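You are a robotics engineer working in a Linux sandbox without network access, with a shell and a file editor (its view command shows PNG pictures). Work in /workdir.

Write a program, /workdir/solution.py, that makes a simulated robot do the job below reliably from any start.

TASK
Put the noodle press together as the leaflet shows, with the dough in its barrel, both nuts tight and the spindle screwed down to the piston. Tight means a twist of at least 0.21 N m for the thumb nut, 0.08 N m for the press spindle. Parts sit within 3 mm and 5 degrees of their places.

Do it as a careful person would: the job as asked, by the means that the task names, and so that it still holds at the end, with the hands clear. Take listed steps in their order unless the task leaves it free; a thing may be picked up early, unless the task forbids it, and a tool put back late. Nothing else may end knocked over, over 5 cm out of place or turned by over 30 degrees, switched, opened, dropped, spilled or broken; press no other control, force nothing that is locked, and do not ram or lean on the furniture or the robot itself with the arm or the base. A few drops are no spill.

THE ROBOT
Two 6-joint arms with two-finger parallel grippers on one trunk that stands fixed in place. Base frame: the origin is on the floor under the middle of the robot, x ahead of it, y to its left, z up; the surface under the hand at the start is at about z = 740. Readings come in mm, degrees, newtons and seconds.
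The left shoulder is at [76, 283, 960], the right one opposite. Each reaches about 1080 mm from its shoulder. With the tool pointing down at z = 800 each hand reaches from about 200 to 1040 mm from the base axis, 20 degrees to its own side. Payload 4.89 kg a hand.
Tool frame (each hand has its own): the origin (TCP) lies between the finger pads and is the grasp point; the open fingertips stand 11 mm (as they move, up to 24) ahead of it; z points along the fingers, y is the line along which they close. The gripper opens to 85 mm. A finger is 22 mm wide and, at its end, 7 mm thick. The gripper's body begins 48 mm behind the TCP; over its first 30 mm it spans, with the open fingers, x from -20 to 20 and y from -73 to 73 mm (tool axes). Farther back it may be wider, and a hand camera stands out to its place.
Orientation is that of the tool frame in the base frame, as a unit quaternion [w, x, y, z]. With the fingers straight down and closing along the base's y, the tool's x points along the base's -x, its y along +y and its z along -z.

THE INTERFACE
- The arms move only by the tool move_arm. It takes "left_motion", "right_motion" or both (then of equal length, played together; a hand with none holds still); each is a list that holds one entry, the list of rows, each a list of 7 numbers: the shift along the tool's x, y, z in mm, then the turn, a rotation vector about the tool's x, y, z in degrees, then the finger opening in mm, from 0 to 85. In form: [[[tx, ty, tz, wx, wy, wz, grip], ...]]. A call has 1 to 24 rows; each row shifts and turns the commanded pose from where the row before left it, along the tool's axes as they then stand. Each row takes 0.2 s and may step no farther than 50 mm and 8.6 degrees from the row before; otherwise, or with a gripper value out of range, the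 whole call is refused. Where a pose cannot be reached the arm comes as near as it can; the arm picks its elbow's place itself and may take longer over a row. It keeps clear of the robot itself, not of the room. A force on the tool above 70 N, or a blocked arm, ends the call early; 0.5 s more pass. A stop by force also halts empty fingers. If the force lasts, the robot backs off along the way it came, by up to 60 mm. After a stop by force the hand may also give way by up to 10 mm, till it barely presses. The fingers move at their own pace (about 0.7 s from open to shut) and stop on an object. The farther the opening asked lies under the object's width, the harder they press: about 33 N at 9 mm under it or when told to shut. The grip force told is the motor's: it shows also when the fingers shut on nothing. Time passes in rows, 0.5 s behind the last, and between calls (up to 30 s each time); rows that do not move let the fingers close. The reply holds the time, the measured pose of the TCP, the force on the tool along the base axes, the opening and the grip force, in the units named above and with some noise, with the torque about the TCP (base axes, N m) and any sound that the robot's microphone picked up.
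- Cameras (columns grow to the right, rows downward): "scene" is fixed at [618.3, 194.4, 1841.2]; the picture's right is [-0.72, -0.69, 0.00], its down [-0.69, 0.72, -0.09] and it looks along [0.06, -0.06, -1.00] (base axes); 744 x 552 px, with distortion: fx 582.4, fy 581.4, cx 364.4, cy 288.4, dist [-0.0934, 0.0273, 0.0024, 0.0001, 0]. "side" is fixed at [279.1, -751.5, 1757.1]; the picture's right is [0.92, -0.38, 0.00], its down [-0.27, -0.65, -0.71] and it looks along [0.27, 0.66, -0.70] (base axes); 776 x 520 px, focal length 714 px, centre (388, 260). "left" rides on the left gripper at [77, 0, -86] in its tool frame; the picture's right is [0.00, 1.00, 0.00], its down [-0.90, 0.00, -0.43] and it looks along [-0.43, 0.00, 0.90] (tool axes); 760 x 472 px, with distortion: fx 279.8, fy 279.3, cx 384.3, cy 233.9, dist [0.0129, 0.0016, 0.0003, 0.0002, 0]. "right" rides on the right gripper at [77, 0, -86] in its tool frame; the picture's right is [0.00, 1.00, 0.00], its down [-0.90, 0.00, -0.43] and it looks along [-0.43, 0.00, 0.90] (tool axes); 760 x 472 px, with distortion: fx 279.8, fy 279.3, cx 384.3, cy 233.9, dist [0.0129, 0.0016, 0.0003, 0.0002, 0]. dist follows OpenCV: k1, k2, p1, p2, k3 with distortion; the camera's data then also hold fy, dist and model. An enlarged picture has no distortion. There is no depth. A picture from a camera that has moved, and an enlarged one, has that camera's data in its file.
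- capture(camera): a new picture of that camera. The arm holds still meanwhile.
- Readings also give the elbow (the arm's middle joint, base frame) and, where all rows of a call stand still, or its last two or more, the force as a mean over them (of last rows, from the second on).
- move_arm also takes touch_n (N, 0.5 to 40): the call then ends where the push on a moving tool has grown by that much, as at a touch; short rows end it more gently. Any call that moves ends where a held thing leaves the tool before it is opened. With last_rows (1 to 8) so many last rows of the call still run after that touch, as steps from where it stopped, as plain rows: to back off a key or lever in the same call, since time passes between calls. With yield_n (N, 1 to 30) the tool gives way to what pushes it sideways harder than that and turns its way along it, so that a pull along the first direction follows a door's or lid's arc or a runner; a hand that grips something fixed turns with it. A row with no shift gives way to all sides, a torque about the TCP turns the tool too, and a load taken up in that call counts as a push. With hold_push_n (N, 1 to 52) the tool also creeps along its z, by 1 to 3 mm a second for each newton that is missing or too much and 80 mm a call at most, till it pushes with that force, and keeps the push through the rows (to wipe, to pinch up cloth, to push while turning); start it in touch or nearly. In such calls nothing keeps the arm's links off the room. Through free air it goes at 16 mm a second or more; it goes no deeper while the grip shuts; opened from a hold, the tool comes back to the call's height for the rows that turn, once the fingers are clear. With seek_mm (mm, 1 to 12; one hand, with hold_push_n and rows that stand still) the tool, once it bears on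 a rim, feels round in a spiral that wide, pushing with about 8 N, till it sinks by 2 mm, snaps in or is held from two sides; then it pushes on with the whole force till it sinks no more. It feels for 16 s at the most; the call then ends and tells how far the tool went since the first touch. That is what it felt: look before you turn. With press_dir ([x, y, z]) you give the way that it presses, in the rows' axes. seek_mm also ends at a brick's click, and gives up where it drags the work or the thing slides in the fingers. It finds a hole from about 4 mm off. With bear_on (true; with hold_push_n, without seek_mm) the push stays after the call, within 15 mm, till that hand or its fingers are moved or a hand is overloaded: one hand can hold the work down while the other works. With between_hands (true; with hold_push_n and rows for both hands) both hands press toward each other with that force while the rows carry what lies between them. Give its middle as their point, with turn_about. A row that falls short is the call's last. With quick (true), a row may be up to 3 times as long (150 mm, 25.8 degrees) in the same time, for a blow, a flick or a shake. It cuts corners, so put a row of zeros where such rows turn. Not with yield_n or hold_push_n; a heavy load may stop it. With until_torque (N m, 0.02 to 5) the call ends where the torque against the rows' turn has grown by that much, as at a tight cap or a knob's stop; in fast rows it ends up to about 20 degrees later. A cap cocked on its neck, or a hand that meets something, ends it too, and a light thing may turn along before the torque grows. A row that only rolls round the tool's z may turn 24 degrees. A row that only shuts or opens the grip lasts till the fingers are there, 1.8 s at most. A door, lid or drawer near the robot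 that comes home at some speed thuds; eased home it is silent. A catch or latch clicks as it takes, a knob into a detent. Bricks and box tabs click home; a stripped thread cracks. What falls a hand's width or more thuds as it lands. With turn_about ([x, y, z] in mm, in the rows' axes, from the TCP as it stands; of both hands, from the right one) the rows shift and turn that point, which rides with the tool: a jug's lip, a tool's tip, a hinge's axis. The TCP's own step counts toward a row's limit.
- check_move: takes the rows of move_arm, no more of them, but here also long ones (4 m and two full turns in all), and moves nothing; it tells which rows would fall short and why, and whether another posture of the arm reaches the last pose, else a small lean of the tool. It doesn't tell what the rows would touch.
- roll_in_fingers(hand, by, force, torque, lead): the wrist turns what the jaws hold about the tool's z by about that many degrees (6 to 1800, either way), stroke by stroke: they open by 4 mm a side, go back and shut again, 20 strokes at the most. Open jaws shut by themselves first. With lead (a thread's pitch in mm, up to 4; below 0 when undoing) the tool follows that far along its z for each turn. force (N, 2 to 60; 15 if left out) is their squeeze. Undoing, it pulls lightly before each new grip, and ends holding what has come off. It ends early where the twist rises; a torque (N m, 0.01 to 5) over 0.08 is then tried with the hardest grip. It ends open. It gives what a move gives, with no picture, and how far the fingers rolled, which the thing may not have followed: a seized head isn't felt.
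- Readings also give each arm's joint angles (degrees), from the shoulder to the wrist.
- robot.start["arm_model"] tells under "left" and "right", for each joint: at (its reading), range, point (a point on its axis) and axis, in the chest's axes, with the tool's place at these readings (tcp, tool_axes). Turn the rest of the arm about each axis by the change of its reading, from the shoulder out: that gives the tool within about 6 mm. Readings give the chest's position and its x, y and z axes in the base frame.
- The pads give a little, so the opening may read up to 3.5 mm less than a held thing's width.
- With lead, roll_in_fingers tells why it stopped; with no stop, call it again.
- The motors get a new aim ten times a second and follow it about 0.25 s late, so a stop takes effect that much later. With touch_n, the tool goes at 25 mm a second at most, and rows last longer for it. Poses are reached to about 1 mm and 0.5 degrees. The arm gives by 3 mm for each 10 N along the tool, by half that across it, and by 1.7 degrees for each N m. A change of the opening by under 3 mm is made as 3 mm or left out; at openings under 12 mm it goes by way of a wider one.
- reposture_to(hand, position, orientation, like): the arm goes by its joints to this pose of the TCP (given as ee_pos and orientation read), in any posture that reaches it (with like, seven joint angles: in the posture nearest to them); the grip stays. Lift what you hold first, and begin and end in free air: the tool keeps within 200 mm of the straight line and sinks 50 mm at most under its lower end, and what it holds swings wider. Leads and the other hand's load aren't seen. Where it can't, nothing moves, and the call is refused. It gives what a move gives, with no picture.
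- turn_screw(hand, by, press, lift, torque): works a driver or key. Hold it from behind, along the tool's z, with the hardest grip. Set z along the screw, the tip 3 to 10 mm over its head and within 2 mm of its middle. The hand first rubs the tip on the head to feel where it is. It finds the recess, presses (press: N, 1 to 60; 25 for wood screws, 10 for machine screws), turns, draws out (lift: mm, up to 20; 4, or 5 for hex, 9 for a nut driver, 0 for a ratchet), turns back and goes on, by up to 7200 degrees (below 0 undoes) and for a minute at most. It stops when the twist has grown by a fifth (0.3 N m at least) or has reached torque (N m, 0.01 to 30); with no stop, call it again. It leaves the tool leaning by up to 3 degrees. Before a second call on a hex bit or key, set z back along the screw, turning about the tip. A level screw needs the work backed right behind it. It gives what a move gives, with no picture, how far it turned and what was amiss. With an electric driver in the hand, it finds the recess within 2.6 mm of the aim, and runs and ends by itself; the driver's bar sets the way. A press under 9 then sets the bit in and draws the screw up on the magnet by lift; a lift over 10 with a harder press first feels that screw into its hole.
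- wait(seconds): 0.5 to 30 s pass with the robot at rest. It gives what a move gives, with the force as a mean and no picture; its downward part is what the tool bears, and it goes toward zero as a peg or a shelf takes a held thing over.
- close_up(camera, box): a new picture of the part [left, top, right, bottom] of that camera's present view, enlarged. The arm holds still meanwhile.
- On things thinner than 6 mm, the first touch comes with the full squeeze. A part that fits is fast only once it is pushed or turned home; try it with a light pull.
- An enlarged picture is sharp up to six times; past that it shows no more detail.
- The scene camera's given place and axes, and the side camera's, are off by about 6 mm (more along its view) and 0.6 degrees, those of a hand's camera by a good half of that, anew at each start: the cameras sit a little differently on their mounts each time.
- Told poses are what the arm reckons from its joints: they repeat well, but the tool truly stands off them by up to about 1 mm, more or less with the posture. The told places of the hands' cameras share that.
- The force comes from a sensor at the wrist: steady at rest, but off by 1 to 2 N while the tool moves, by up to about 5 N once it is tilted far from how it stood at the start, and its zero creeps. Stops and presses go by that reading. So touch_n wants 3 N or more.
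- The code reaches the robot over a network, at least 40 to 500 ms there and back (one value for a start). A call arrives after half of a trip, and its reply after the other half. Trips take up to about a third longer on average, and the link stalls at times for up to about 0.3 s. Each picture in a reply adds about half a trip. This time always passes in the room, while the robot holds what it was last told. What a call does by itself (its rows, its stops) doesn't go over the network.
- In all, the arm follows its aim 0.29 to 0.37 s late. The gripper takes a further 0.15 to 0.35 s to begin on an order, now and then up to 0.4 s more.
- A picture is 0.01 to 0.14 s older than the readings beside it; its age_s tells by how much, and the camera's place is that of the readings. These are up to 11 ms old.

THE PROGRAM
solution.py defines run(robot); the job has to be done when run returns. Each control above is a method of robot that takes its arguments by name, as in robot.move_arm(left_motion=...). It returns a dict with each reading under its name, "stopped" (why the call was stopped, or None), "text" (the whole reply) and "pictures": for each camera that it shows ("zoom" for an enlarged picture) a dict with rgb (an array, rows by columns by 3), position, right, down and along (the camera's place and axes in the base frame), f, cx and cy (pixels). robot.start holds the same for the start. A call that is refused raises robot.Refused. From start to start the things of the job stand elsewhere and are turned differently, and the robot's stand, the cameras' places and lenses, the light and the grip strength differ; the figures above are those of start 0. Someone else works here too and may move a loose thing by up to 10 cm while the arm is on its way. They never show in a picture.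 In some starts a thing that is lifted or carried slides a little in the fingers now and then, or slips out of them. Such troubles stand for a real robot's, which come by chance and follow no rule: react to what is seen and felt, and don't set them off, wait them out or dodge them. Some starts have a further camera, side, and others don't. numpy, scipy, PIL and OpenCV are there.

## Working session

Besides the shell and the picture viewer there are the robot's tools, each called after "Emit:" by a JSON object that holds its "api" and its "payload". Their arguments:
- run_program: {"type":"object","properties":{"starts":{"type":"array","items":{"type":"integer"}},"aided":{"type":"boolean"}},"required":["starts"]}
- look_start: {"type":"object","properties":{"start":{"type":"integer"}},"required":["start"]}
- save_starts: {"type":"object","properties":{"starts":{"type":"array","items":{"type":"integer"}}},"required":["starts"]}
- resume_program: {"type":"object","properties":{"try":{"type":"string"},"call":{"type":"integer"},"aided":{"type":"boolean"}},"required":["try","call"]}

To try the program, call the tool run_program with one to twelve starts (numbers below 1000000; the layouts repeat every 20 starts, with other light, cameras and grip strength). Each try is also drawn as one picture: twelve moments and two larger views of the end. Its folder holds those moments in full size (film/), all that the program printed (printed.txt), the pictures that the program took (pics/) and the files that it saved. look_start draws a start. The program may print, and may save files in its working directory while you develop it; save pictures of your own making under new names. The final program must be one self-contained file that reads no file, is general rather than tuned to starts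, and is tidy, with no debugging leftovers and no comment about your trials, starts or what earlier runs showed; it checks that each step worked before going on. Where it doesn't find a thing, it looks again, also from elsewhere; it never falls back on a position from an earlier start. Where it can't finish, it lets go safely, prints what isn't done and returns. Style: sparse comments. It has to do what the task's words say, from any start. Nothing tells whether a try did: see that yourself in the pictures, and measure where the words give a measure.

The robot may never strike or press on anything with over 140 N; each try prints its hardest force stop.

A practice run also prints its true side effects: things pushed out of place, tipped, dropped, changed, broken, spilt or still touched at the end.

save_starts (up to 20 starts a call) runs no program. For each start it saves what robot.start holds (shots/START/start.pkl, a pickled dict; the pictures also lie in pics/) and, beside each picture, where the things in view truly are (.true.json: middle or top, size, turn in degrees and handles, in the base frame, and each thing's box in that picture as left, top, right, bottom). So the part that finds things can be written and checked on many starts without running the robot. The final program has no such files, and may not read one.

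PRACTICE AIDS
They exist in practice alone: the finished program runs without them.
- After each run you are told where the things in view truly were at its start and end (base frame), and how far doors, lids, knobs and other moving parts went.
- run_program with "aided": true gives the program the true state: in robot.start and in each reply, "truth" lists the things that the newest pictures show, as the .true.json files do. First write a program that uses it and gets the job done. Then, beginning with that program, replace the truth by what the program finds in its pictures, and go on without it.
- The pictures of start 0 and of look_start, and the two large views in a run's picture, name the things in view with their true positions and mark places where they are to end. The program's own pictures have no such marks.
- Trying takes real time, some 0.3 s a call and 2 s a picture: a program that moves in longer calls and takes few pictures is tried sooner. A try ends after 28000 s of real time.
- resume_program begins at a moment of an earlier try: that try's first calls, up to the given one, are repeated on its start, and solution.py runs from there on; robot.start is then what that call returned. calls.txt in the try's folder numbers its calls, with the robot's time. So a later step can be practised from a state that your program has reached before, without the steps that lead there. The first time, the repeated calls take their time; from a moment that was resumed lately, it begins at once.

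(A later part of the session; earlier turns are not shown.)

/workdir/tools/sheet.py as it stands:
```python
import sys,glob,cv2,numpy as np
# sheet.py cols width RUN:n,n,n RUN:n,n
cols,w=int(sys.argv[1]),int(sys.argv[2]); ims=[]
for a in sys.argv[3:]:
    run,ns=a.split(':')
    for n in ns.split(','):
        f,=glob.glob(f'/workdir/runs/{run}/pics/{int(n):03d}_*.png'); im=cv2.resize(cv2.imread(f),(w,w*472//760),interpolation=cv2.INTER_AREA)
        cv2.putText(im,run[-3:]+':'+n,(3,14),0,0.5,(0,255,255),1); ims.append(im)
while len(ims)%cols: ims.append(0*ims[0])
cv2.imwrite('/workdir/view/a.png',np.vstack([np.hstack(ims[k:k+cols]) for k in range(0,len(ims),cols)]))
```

Emit:
{"api": "run_program", "payload": {"starts": [412,413,414,415,416,417,418,419,420,421,422,423]}}

```text
start 412: the program ran to its end; ended at 1372 s after 641 calls; force stops 0; side effects: none; picture: runs/040_start412/film.png
truly, at the start (base frame, mm): steel dish middle [413.0, -25.0, 755.0], turned 88.0 degrees; column middle [677.0, 535.0, 847.0], turned -97.0 degrees; spacer tube middle [688.0, -41.0, 787.0], turned -80.0 degrees; column middle [671.0, 480.0, 847.0], turned -97.0 degrees; spacer tube middle [562.0, -233.0, 787.0], turned -93.0 degrees; cradle plate middle [462.0, 411.0, 760.0], turned -83.0 degrees; bridge bar middle [512.0, 203.0, 751.0], turned 84.0 degrees; brass die middle [527.0, 3.0, 750.0], turned 178.0 degrees; barrel middle [419.0, 243.0, 771.0], turned 165.0 degrees; dough roll middle [585.0, -115.0, 769.0], turned -125.0 degrees; piston middle [785.0, -76.0, 758.0], turned 147.0 degrees; thumb nut middle [400.0, -114.0, 748.0], turned 81.0 degrees; thumb nut middle [464.0, -141.0, 748.0], turned -56.0 degrees; press spindle middle [778.0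, 559.0, 754.0], turned 142.0 degrees; saucer middle [585.0, -115.0, 746.0], turned -125.0 degrees; plate rest middle [505.0, 416.0, 748.0], turned -83.0 degrees
truly, at the end (base frame, mm): steel dish middle [610.0, 159.0, 769.0], turned 119.0 degrees; column middle [610.0, 94.0, 853.0], turned -91.0 degrees; spacer tube middle [610.0, 94.0, 875.0], turned -112.0 degrees; column middle [610.0, 226.0, 853.0], turned -91.0 degrees; spacer tube middle [610.0, 227.0, 875.0], turned 174.0 degrees; cradle plate middle [610.0, 160.0, 824.0], turned -90.0 degrees; bridge bar middle [610.0, 160.0, 933.0], turned 90.0 degrees; brass die middle [610.0, 160.0, 830.0], turned -138.0 degrees; barrel middle [610.0, 160.0, 863.0], turned -150.0 degrees; dough roll middle [610.0, 160.0, 857.0], turned -60.0 degrees; piston middle [609.0, 160.0, 900.0], turned 87.0 degrees; thumb nut middle [610.0, 94.0, 942.0], turned -9.0 degrees; thumb nut middle [610.0, 226.0, 942.0], turned 15.0 degrees; press spindle middle [610.0, 160.0, 964.0], turned -170.0 degrees; plate rest middle [504.0, 416.0, 748.0], turned -84.0 degrees
The noodle press is put together.

start 413: the program ran to its end; ended at 1465 s after 749 calls; force stops 0; side effects: none; picture: runs/040_start413/film.png
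truly, at the start (base frame, mm): steel dish middle [407.0, -456.0, 755.0], turned -149.0 degrees; column middle [624.0, 386.0, 847.0], turned -90.0 degrees; spacer tube middle [565.0, -226.0, 787.0], turned -117.0 degrees; column middle [624.0, 331.0, 847.0], turned -90.0 degrees; spacer tube middle [766.0, -225.0, 787.0], turned -109.0 degrees; cradle plate middle [432.0, 282.0, 760.0], turned -61.0 degrees; bridge bar middle [446.0, 95.0, 751.0], turned -88.0 degrees; brass die middle [350.0, -13.0, 750.0], turned -144.0 degrees; barrel middle [606.0, -150.0, 771.0], turned -152.0 degrees; dough roll middle [561.0, -359.0, 769.0], turned -81.0 degrees; piston middle [510.0, -223.0, 758.0], turned 115.0 degrees; thumb nut middle [430.0, -192.0, 748.0], turned -51.0 degrees; thumb nut middle [431.0, -320.0, 748.0], turned 123.0 degrees; press spindle middle [680.0, 390.0, 754.0], turned -106.0 degrees; saucer middle [561.0, -359.0, 746.0], turned -81.0 degrees; leaflet middle [799.0, 23.0, 873.0], turned -86.0 degrees
truly, at the end (base frame, mm): steel dish middle [560.0, 11.0, 769.0], turned -73.0 degrees; column middle [560.0, -56.0, 853.0], turned -92.0 degrees; spacer tube middle [560.0, -55.0, 875.0], turned -76.0 degrees; column middle [560.0, 76.0, 853.0], turned -92.0 degrees; spacer tube middle [560.0, 76.0, 875.0], turned -111.0 degrees; cradle plate middle [560.0, 10.0, 824.0], turned -90.0 degrees; bridge bar middle [560.0, 10.0, 933.0], turned -90.0 degrees; brass die middle [560.0, 10.0, 830.0], turned -100.0 degrees; barrel middle [560.0, 11.0, 863.0], turned 127.0 degrees; dough roll middle [562.0, 11.0, 857.0], turned -19.0 degrees; piston middle [560.0, 10.0, 900.0], turned 162.0 degrees; thumb nut middle [560.0, 76.0, 942.0], turned -146.0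 degrees; thumb nut middle [560.0, -56.0, 942.0], turned 24.0 degrees; press spindle middle [560.0, 10.0, 964.0], turned 161.0 degrees; plate rest middle [470.0, 303.0, 748.0], turned -61.0 degrees
column: the column is not to be seen in its place
die: it is not where it seemed to be
barrel: it slipped out of the fingers
The noodle press is put together.

start 414: the program ran to its end; ended at 1499 s after 699 calls; force stops 0; side effects: none; picture: runs/040_start414/film.png
truly, at the start (base frame, mm): steel dish middle [440.0, 138.0, 755.0], turned -85.0 degrees; column middle [713.0, 475.0, 847.0], turned -78.0 degrees; spacer tube middle [756.0, -198.0, 787.0], turned -65.0 degrees; column middle [725.0, 421.0, 847.0], turned -78.0 degrees; spacer tube middle [722.0, -250.0, 787.0], turned -100.0 degrees; cradle plate middle [451.0, 330.0, 760.0], turned -99.0 degrees; bridge bar middle [543.0, 316.0, 767.0], turned -99.0 degrees; brass die middle [742.0, 33.0, 750.0], turned -82.0 degrees; barrel middle [651.0, -54.0, 771.0], turned -95.0 degrees; dough roll middle [593.0, -306.0, 769.0], turned -115.0 degrees; piston middle [489.0, -120.0, 758.0], turned -23.0 degrees; thumb nut middle [588.0, -37.0, 748.0], turned 176.0 degrees; thumb nut middle [675.0, -192.0, 748.0], turned 149.0 degrees; press spindle middle [764.0, 223.0, 754.0], turned 121.0 degrees; column holder middle [728.0, 406.0, 759.0], turned -78.0 degrees; plate rest middle [494.0, 324.0, 748.0], turned -99.0 degrees
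truly, at the end (base frame, mm): steel dish middle [610.0, 110.0, 769.0], turned -53.0 degrees; column middle [610.0, 44.0, 853.0], turned -92.0 degrees; spacer tube middle [610.0, 43.0, 875.0], turned -13.0 degrees; column middle [610.0, 176.0, 853.0], turned -92.0 degrees; spacer tube middle [610.0, 176.0, 875.0], turned -12.0 degrees; cradle plate middle [610.0, 110.0, 824.0], turned -90.0 degrees; bridge bar middle [610.0, 110.0, 933.0], turned -90.0 degrees; brass die middle [610.0, 110.0, 830.0], turned -54.0 degrees; barrel middle [609.0, 111.0, 863.0], turned 22.0 degrees; dough roll middle [611.0, 110.0, 857.0], turned 160.0 degrees; piston middle [610.0, 110.0, 900.0], turned -82.0 degrees; thumb nut middle [610.0, 176.0, 942.0], turned 140.0 degrees; thumb nut middle [610.0, 44.0, 942.0], turned 60.0 degrees; press spindle middle [610.0, 110.0, 964.0], turned 156.0 degrees; plate rest middle [494.0, 324.0, 748.0], turned -99.0 degrees
die: it is no longer where it was
barrel: it slipped out of the fingers
The noodle press is put together.

start 415: the program ran to its end; ended at 1522 s after 639 calls; force stops 0; side effects: none; picture: runs/040_start415/film.png
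truly, at the start (base frame, mm): steel dish middle [489.0, -235.0, 755.0], turned 80.0 degrees; column middle [674.0, 329.0, 847.0], turned -96.0 degrees; spacer tube middle [637.0, -254.0, 787.0], turned -76.0 degrees; column middle [668.0, 274.0, 847.0], turned -96.0 degrees; spacer tube middle [696.0, -374.0, 787.0], turned -98.0 degrees; cradle plate middle [437.0, 235.0, 760.0], turned -91.0 degrees; bridge bar middle [355.0, 188.0, 751.0], turned -93.0 degrees; brass die middle [392.0, 29.0, 750.0], turned -78.0 degrees; barrel middle [672.0, -185.0, 771.0], turned 158.0 degrees; dough roll middle [550.0, -416.0, 769.0], turned -119.0 degrees; piston middle [394.0, -57.0, 758.0], turned 178.0 degrees; thumb nut middle [595.0, -189.0, 748.0], turned 79.0 degrees; thumb nut middle [388.0, -268.0, 748.0], turned 98.0 degrees; press spindle middle [608.0, 172.0, 775.0], turned 20.0 degrees; press foot middle [560.0, -40.0, 759.0], turned -90.0 degrees; saucer middle [550.0, -416.0, 746.0], turned -119.0 degrees
truly, at the end (base frame, mm): steel dish middle [559.0, -39.0, 769.0], turned 107.0 degrees; column middle [560.0, -106.0, 853.0], turned -91.0 degrees; spacer tube middle [560.0, -106.0, 875.0], turned -124.0 degrees; column middle [560.0, 26.0, 853.0], turned -92.0 degrees; spacer tube middle [560.0, 27.0, 875.0], turned -8.0 degrees; cradle plate middle [560.0, -40.0, 824.0], turned -90.0 degrees; bridge bar middle [560.0, -40.0, 933.0], turned -91.0 degrees; brass die middle [559.0, -40.0, 830.0], turned -108.0 degrees; barrel middle [559.0, -40.0, 863.0], turned 172.0 degrees; dough roll middle [560.0, -39.0, 857.0], turned -45.0 degrees; piston middle [559.0, -40.0, 900.0], turned 134.0 degrees; thumb nut middle [560.0, 26.0, 942.0], turned -7.0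 degrees; thumb nut middle [560.0, -106.0, 942.0], turned 13.0 degrees; press spindle middle [560.0, -40.0, 964.0], turned -15.0 degrees; plate rest middle [480.0, 235.0, 748.0], turned -90.0 degrees
The noodle press is put together.

start 416: the program ran to its end; ended at 1297 s after 648 calls; force stops 0; side effects: none; picture: runs/040_start416/film.png
truly, at the start (base frame, mm): steel dish middle [570.0, -451.0, 755.0], turned -142.0 degrees; column middle [835.0, 386.0, 847.0], turned -90.0 degrees; spacer tube middle [781.0, -178.0, 787.0], turned -55.0 degrees; column middle [835.0, 331.0, 847.0], turned -90.0 degrees; spacer tube middle [767.0, -283.0, 787.0], turned -97.0 degrees; cradle plate middle [640.0, 353.0, 760.0], turned -110.0 degrees; bridge bar middle [727.0, 322.0, 767.0], turned -110.0 degrees; brass die middle [589.0, -36.0, 750.0], turned 161.0 degrees; barrel middle [530.0, -245.0, 771.0], turned -76.0 degrees; dough roll middle [673.0, -299.0, 769.0], turned -93.0 degrees; piston middle [488.0, -79.0, 758.0], turned 8.0 degrees; thumb nut middle [923.0, -316.0, 748.0], turned 27.0 degrees; thumb nut middle [883.0, -165.0, 748.0], turned 60.0 degrees; press spindle middle [846.0, 68.0, 754.0], turned 91.0 degrees; saucer middle [673.0, -299.0, 746.0], turned -93.0 degrees; plate rest middle [680.0, 339.0, 748.0], turned -110.0 degrees
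truly, at the end (base frame, mm): steel dish middle [710.0, 9.0, 769.0], turned -73.0 degrees; column middle [710.0, -56.0, 853.0], turned -92.0 degrees; spacer tube middle [710.0, -56.0, 875.0], turned -88.0 degrees; column middle [710.0, 76.0, 853.0], turned -92.0 degrees; spacer tube middle [710.0, 76.0, 875.0], turned -24.0 degrees; cradle plate middle [710.0, 9.0, 824.0], turned -90.0 degrees; bridge bar middle [710.0, 10.0, 933.0], turned -90.0 degrees; brass die middle [710.0, 9.0, 830.0], turned -168.0 degrees; barrel middle [710.0, 9.0, 863.0], turned -122.0 degrees; dough roll middle [709.0, 10.0, 857.0], turned -52.0 degrees; piston middle [710.0, 9.0, 900.0], turned 67.0 degrees; thumb nut middle [710.0, -56.0, 942.0], turned -68.0 degrees; thumb nut middle [710.0, 76.0, 942.0], turned 102.0 degrees; press spindle middle [710.0, 10.0, 965.0], turned -173.0 degrees
The noodle press is put together.

start 417: the program ran to its end; ended at 1196 s after 628 calls; force stops 0; side effects: none; picture: runs/040_start417/film.png
truly, at the start (base frame, mm): steel dish middle [457.0, -175.0, 755.0], turned 175.0 degrees; column middle [703.0, 355.0, 847.0], turned -86.0 degrees; spacer tube middle [672.0, -295.0, 787.0], turned -129.0 degrees; column middle [707.0, 300.0, 847.0], turned -86.0 degrees; spacer tube middle [637.0, -381.0, 787.0], turned -74.0 degrees; cradle plate middle [454.0, 200.0, 760.0], turned -67.0 degrees; bridge bar middle [484.0, 306.0, 762.0], turned 110.0 degrees; brass die middle [754.0, -340.0, 750.0], turned 3.0 degrees; barrel middle [464.0, -51.0, 771.0], turned 25.0 degrees; dough roll middle [579.0, -254.0, 769.0], turned -107.0 degrees; piston middle [618.0, -145.0, 758.0], turned -153.0 degrees; thumb nut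 middle [499.0, -388.0, 748.0], turned -145.0 degrees; thumb nut middle [695.0, -171.0, 748.0], turned 118.0 degrees; press spindle middle [664.0, 200.0, 754.0], turned 6.0 degrees; saucer middle [579.0, -254.0, 746.0], turned -107.0 degrees; column holder middle [708.0, 285.0, 759.0], turned -86.0 degrees
truly, at the end (base frame, mm): steel dish middle [609.0, 10.0, 769.0], turned -139.0 degrees; column middle [610.0, -56.0, 853.0], turned -92.0 degrees; spacer tube middle [611.0, -56.0, 875.0], turned -68.0 degrees; column middle [610.0, 76.0, 853.0], turned -92.0 degrees; spacer tube middle [610.0, 77.0, 875.0], turned 22.0 degrees; cradle plate middle [610.0, 11.0, 824.0], turned -90.0 degrees; bridge bar middle [610.0, 10.0, 933.0], turned 90.0 degrees; brass die middle [610.0, 11.0, 830.0], turned -55.0 degrees; barrel middle [610.0, 11.0, 863.0], turned 57.0 degrees; dough roll middle [610.0, 12.0, 857.0], turned -58.0 degrees; piston middle [610.0, 10.0, 900.0], turned 179.0 degrees; thumb nut middle [610.0, -56.0, 942.0], turned 111.0 degrees; thumb nut middle [610.0, 76.0, 942.0], turned 156.0 degrees; press spindle middle [610.0, 10.0, 964.0], turned 1.0 degrees; plate rest middle [494.0, 218.0, 748.0], turned -67.0 degrees
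The noodle press is put together.

start 418: the program ran to its end; ended at 1280 s after 659 calls; force stops 0; side effects: none; picture: runs/040_start418/film.png
truly, at the start (base frame, mm): steel dish middle [447.0, 65.0, 755.0], turned -9.0 degrees; column middle [721.0, 401.0, 847.0], turned -78.0 degrees; spacer tube middle [629.0, -185.0, 787.0], turned -78.0 degrees; column middle [732.0, 347.0, 847.0], turned -78.0 degrees; spacer tube middle [662.0, -258.0, 787.0], turned -85.0 degrees; cradle plate middle [489.0, 318.0, 760.0], turned -103.0 degrees; bridge bar middle [579.0, 297.0, 767.0], turned -103.0 degrees; brass die middle [739.0, 118.0, 750.0], turned -6.0 degrees; barrel middle [736.0, 14.0, 771.0], turned 68.0 degrees; dough roll middle [488.0, -229.0, 769.0], turned -97.0 degrees; piston middle [428.0, -24.0, 758.0], turned 5.0 degrees; thumb nut middle [576.0, -290.0, 748.0], turned 176.0 degrees; thumb nut middle [425.0, -388.0, 748.0], turned -35.0 degrees; press spindle middle [721.0, 476.0, 754.0], turned -172.0 degrees; column holder middle [735.0, 332.0, 759.0], turned -78.0 degrees; saucer middle [488.0, -229.0, 746.0], turned -97.0 degrees
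truly, at the end (base frame, mm): steel dish middle [610.0, 60.0, 769.0], turned 20.0 degrees; column middle [610.0, -6.0, 853.0], turned -92.0 degrees; spacer tube middle [610.0, -6.0, 875.0], turned -122.0 degrees; column middle [610.0, 126.0, 853.0], turned -92.0 degrees; spacer tube middle [610.0, 126.0, 875.0], turned -24.0 degrees; cradle plate middle [610.0, 61.0, 824.0], turned -90.0 degrees; bridge bar middle [610.0, 60.0, 933.0], turned -90.0 degrees; brass die middle [610.0, 60.0, 830.0], turned 10.0 degrees; barrel middle [610.0, 60.0, 863.0], turned 41.0 degrees; dough roll middle [610.0, 60.0, 857.0], turned -53.0 degrees; piston middle [611.0, 60.0, 900.0], turned 48.0 degrees; thumb nut middle [610.0, 126.0, 942.0], turned -112.0 degrees; thumb nut middle [610.0, -6.0, 942.0], turned 35.0 degrees; press spindle middle [610.0, 60.0, 964.0], turned -178.0 degrees; saucer middle [488.0, -229.0, 746.0], turned -97.0 degrees; plate rest middle [531.0, 309.0, 748.0], turned -103.0 degrees
The noodle press is put together.

start 419: the program ran to its end; ended at 1228 s after 635 calls; force stops 0; side effects: none; picture: runs/040_start419/film.png
truly, at the start (base frame, mm): steel dish middle [466.0, 3.0, 755.0], turned 139.0 degrees; column middle [692.0, 444.0, 847.0], turned -104.0 degrees; spacer tube middle [777.0, -117.0, 787.0], turned -66.0 degrees; column middle [679.0, 390.0, 847.0], turned -104.0 degrees; spacer tube middle [724.0, -187.0, 787.0], turned -62.0 degrees; cradle plate middle [482.0, 380.0, 760.0], turned -90.0 degrees; bridge bar middle [422.0, 372.0, 751.0], turned -91.0 degrees; brass die middle [495.0, -118.0, 750.0], turned 6.0 degrees; barrel middle [751.0, 161.0, 771.0], turned -132.0 degrees; dough roll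 middle [471.0, -280.0, 769.0], turned -99.0 degrees; piston middle [641.0, -54.0, 758.0], turned 178.0 degrees; thumb nut middle [405.0, -136.0, 748.0], turned 133.0 degrees; thumb nut middle [576.0, -54.0, 748.0], turned 19.0 degrees; press spindle middle [463.0, 214.0, 754.0], turned 76.0 degrees; column holder middle [675.0, 376.0, 759.0], turned -104.0 degrees; saucer middle [471.0, -280.0, 746.0], turned -99.0 degrees
truly, at the end (base frame, mm): steel dish middle [610.0, 110.0, 769.0], turned 167.0 degrees; column middle [610.0, 44.0, 853.0], turned -92.0 degrees; spacer tube middle [610.0, 44.0, 875.0], turned -11.0 degrees; column middle [610.0, 176.0, 853.0], turned -92.0 degrees; spacer tube middle [610.0, 176.0, 875.0], turned 15.0 degrees; cradle plate middle [610.0, 110.0, 824.0], turned -90.0 degrees; bridge bar middle [610.0, 110.0, 933.0], turned -90.0 degrees; brass die middle [610.0, 111.0, 830.0], turned 50.0 degrees; barrel middle [610.0, 111.0, 863.0], turned -161.0 degrees; dough roll middle [611.0, 109.0, 857.0], turned 162.0 degrees; piston middle [611.0, 110.0, 900.0], turned 135.0 degrees; thumb nut middle [610.0, 44.0, 942.0], turned -174.0 degrees; thumb nut middle [610.0, 176.0, 942.0], turned 57.0 degrees; press spindle middle [610.0, 110.0, 964.0], turned 86.0 degrees; saucer middle [471.0, -280.0, 746.0], turned -99.0 degrees; plate rest middle [525.0, 380.0, 748.0], turned -90.0 degrees
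The noodle press is put together.

start 420: the program ran to its end; ended at 1273 s after 667 calls; force stops 0; side effects: none; picture: runs/040_start420/film.png
truly, at the start (base frame, mm): steel dish middle [797.0, 94.0, 755.0], turned 168.0 degrees; column middle [746.0, 455.0, 847.0], turned -100.0 degrees; spacer tube middle [848.0, -122.0, 787.0], turned -63.0 degrees; column middle [737.0, 401.0, 847.0], turned -100.0 degrees; spacer tube middle [632.0, -126.0, 787.0], turned -78.0 degrees; cradle plate middle [509.0, 416.0, 760.0], turned -119.0 degrees; bridge bar middle [683.0, 539.0, 751.0], turned 7.0 degrees; brass die middle [713.0, -89.0, 750.0], turned -158.0 degrees; barrel middle [488.0, -30.0, 771.0], turned 128.0 degrees; dough roll middle [654.0, -276.0, 769.0], turned -123.0 degrees; piston middle [794.0, -41.0, 758.0], turned 38.0 degrees; thumb nut middle [590.0, -70.0, 748.0], turned -113.0 degrees; thumb nut middle [485.0, -211.0, 748.0], turned 57.0 degrees; press spindle middle [813.0, 272.0, 754.0], turned -172.0 degrees; plate rest middle [546.0, 395.0, 748.0], turned -119.0 degrees; saucer middle [654.0, -276.0, 746.0], turned -123.0 degrees
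truly, at the end (base frame, mm): steel dish middle [660.0, 110.0, 769.0], turned -168.0 degrees; column middle [660.0, 176.0, 853.0], turned -92.0 degrees; spacer tube middle [660.0, 176.0, 875.0], turned 1.0 degrees; column middle [660.0, 44.0, 853.0], turned -92.0 degrees; spacer tube middle [660.0, 44.0, 875.0], turned -37.0 degrees; cradle plate middle [661.0, 109.0, 824.0], turned -90.0 degrees; bridge bar middle [660.0, 110.0, 933.0], turned 90.0 degrees; brass die middle [660.0, 110.0, 830.0], turned 156.0 degrees; barrel middle [660.0, 110.0, 863.0], turned 172.0 degrees; dough roll middle [660.0, 110.0, 857.0], turned -44.0 degrees; piston middle [661.0, 109.0, 900.0], turned 7.0 degrees; thumb nut middle [660.0, 176.0, 942.0], turned -63.0 degrees; thumb nut middle [660.0, 44.0, 942.0], turned 112.0 degrees; press spindle middle [660.0, 110.0, 964.0], turned 162.0 degrees
column: the column is not where it was
The noodle press is put together.

start 421: the program ran to its end; ended at 1271 s after 690 calls; force stops 0; side effects: none; picture: runs/040_start421/film.png
truly, at the start (base frame, mm): steel dish middle [517.0, 16.0, 755.0], turned -146.0 degrees; column middle [822.0, 494.0, 847.0], turned -91.0 degrees; spacer tube middle [812.0, -100.0, 787.0], turned -51.0 degrees; column middle [821.0, 439.0, 847.0], turned -91.0 degrees; spacer tube middle [856.0, -147.0, 787.0], turned -109.0 degrees; cradle plate middle [640.0, 462.0, 760.0], turned -93.0 degrees; bridge bar middle [453.0, 436.0, 751.0], turned -74.0 degrees; brass die middle [536.0, 184.0, 750.0], turned -140.0 degrees; barrel middle [718.0, -2.0, 771.0], turned -88.0 degrees; dough roll middle [631.0, -204.0, 769.0], turned -78.0 degrees; piston middle [631.0, -55.0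, 758.0], turned -70.0 degrees; thumb nut middle [501.0, -243.0, 748.0], turned -20.0 degrees; thumb nut middle [658.0, -325.0, 748.0], turned 149.0 degrees; press spindle middle [797.0, 184.0, 754.0], turned -85.0 degrees; press foot middle [660.0, 160.0, 759.0], turned -90.0 degrees; plate rest middle [683.0, 460.0, 748.0], turned -93.0 degrees
truly, at the end (base frame, mm): steel dish middle [659.0, 161.0, 769.0], turned -116.0 degrees; column middle [660.0, 94.0, 853.0], turned -92.0 degrees; spacer tube middle [660.0, 94.0, 875.0], turned -113.0 degrees; column middle [660.0, 226.0, 853.0], turned -92.0 degrees; spacer tube middle [660.0, 227.0, 875.0], turned -142.0 degrees; cradle plate middle [660.0, 160.0, 824.0], turned -90.0 degrees; bridge bar middle [660.0, 160.0, 933.0], turned -90.0 degrees; brass die middle [660.0, 160.0, 830.0], turned -109.0 degrees; barrel middle [660.0, 160.0, 863.0], turned -122.0 degrees; dough roll middle [660.0, 161.0, 857.0], turned -6.0 degrees; piston middle [660.0, 160.0, 900.0], turned -23.0 degrees; thumb nut middle [660.0, 226.0, 942.0], turned -155.0 degrees; thumb nut middle [660.0, 94.0, 942.0], turned -147.0 degrees; press spindle middle [660.0, 160.0, 964.0], turned -166.0 degrees
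die: the die is not where it was
tube: it slipped out of the fingers
The noodle press is put together.

start 422: the program ran to its end; ended at 1294 s after 673 calls; force stops 0; side effects: none; picture: runs/040_start422/film.png
truly, at the start (base frame, mm): steel dish middle [567.0, -116.0, 755.0], turned -160.0 degrees; column middle [790.0, 450.0, 847.0], turned -90.0 degrees; spacer tube middle [663.0, -80.0, 787.0], turned -87.0 degrees; column middle [790.0, 395.0, 847.0], turned -90.0 degrees; spacer tube middle [827.0, -228.0, 787.0], turned -118.0 degrees; cradle plate middle [541.0, 331.0, 760.0], turned -94.0 degrees; bridge bar middle [817.0, 175.0, 751.0], turned 88.0 degrees; brass die middle [825.0, -78.0, 750.0], turned 170.0 degrees; barrel middle [553.0, 148.0, 771.0], turned -88.0 degrees; dough roll middle [621.0, -258.0, 769.0], turned -120.0 degrees; piston middle [746.0, -161.0, 758.0], turned 91.0 degrees; thumb nut middle [736.0, -32.0, 748.0], turned 144.0 degrees; thumb nut middle [522.0, -262.0, 748.0], turned -91.0 degrees; press spindle middle [655.0, 519.0, 754.0], turned 119.0 degrees; plate rest middle [584.0, 328.0, 748.0], turned -94.0 degrees; column holder middle [790.0, 380.0, 759.0], turned -90.0 degrees
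truly, at the end (base frame, mm): steel dish middle [710.0, 110.0, 769.0], turned -117.0 degrees; column middle [710.0, 44.0, 853.0], turned -92.0 degrees; spacer tube middle [710.0, 44.0, 875.0], turned -120.0 degrees; column middle [710.0, 176.0, 853.0], turned -92.0 degrees; spacer tube middle [710.0, 176.0, 875.0], turned -30.0 degrees; cradle plate middle [710.0, 110.0, 824.0], turned -90.0 degrees; bridge bar middle [710.0, 110.0, 933.0], turned 89.0 degrees; brass die middle [710.0, 110.0, 830.0], turned 123.0 degrees; barrel middle [710.0, 111.0, 863.0], turned -57.0 degrees; dough roll middle [709.0, 111.0, 857.0], turned -45.0 degrees; piston middle [710.0, 110.0, 900.0], turned 30.0 degrees; thumb nut middle [710.0, 176.0, 942.0], turned 141.0 degrees; thumb nut middle [710.0, 44.0, 942.0], turned -40.0 degrees; press spindle middle [710.0, 110.0, 964.0], turned -175.0 degrees
bar: it slipped out of the fingers
The noodle press is put together.

start 423: the program ran to its end; ended at 1344 s after 684 calls; force stops 0; side effects: none; picture: runs/040_start423/film.png
truly, at the start (base frame, mm): steel dish middle [736.0, -51.0, 755.0], turned -78.0 degrees; column middle [767.0, 462.0, 847.0], turned -90.0 degrees; spacer tube middle [624.0, -124.0, 787.0], turned -93.0 degrees; column middle [767.0, 407.0, 847.0], turned -90.0 degrees; spacer tube middle [817.0, -151.0, 787.0], turned -99.0 degrees; cradle plate middle [491.0, 424.0, 760.0], turned -88.0 degrees; bridge bar middle [584.0, 428.0, 767.0], turned -88.0 degrees; brass die middle [892.0, -175.0, 750.0], turned -93.0 degrees; barrel middle [479.0, -176.0, 771.0], turned -101.0 degrees; dough roll middle [634.0, -232.0, 769.0], turned -61.0 degrees; piston middle [788.0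, 99.0, 758.0], turned -136.0 degrees; thumb nut middle [624.0, 18.0, 748.0], turned 179.0 degrees; thumb nut middle [748.0, -199.0, 748.0], turned 88.0 degrees; press spindle middle [647.0, 594.0, 754.0], turned -108.0 degrees; saucer middle [634.0, -232.0, 746.0], turned -61.0 degrees; plate rest middle [534.0, 426.0, 748.0], turned -88.0 degrees
truly, at the end (base frame, mm): steel dish middle [659.0, 161.0, 769.0], turned -34.0 degrees; column middle [660.0, 94.0, 853.0], turned -92.0 degrees; spacer tube middle [660.0, 94.0, 875.0], turned -153.0 degrees; column middle [660.0, 226.0, 853.0], turned -92.0 degrees; spacer tube middle [660.0, 226.0, 875.0], turned -172.0 degrees; cradle plate middle [659.0, 160.0, 824.0], turned -90.0 degrees; bridge bar middle [660.0, 160.0, 933.0], turned -90.0 degrees; brass die middle [659.0, 160.0, 830.0], turned -169.0 degrees; barrel middle [659.0, 160.0, 863.0], turned -146.0 degrees; dough roll middle [660.0, 161.0, 857.0], turned 15.0 degrees; piston middle [660.0, 160.0, 900.0], turned -104.0 degrees; thumb nut middle [660.0, 226.0, 942.0], turned 148.0 degrees; thumb nut middle [660.0, 94.0, 942.0], turned 141.0 degrees; press spindle middle [660.0, 160.0, 964.0], turned 61.0 degrees
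The noodle press is put together.
```

```bash
cd /workdir
cmp solution.py runs/040_start423/solution.py && cmp solution.py old/final_v3.py && echo same
a=""; for s in $(seq 412 423); do n=$(ls runs/040_start$s/pics | grep zoom.png | sort -n | tail -1 | cut -d_ -f1); a="$a 040_start$s:$n"; done
sc=$(ls runs/040_start413/pics | grep scene.png | sort -n | sed -n '2,5p' | cut -d_ -f1 | tr '\n' ',' | sed 's/,$//')
python3 tools/sheet.py 4 480 $a 040_start413:$sc
```

```text
same
```

View /workdir/view/a.png

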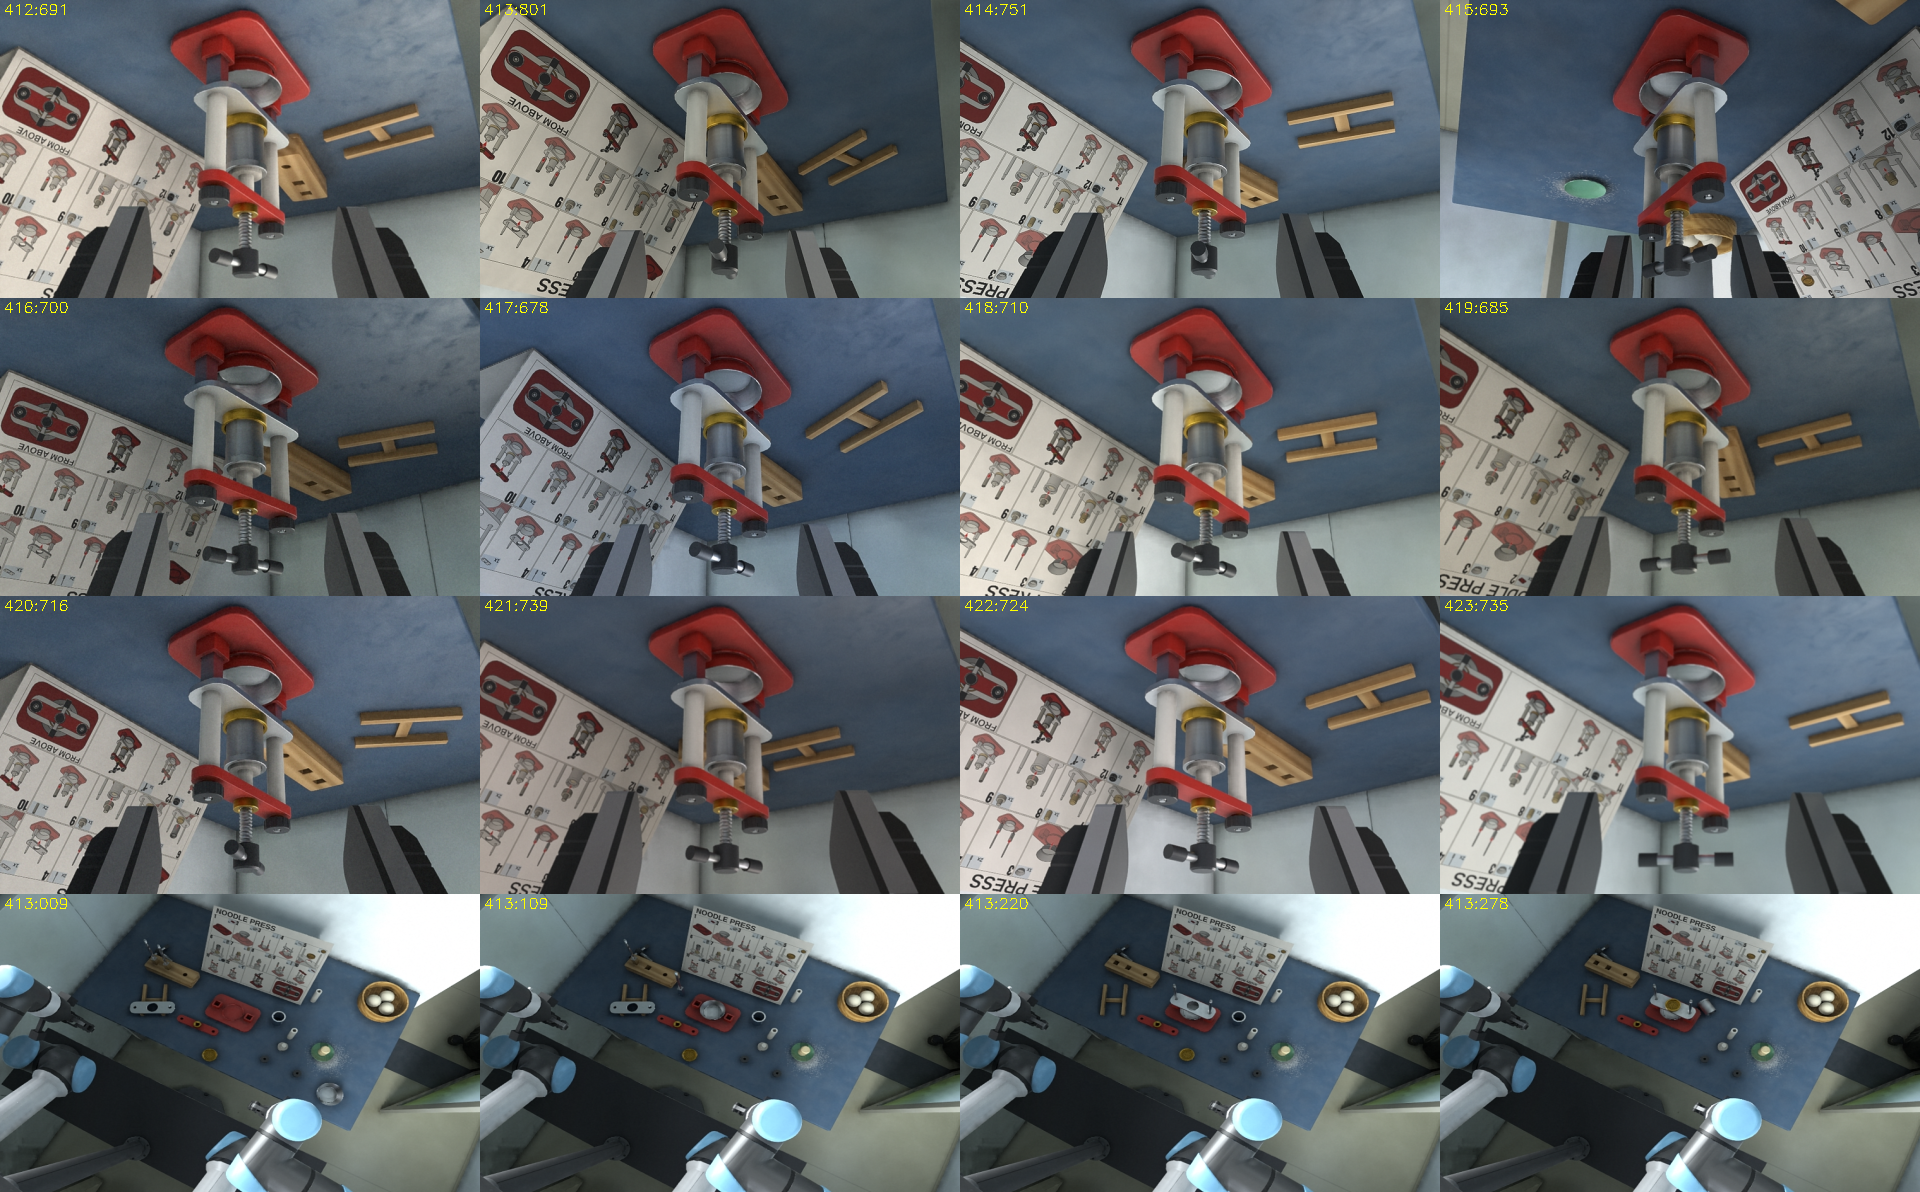

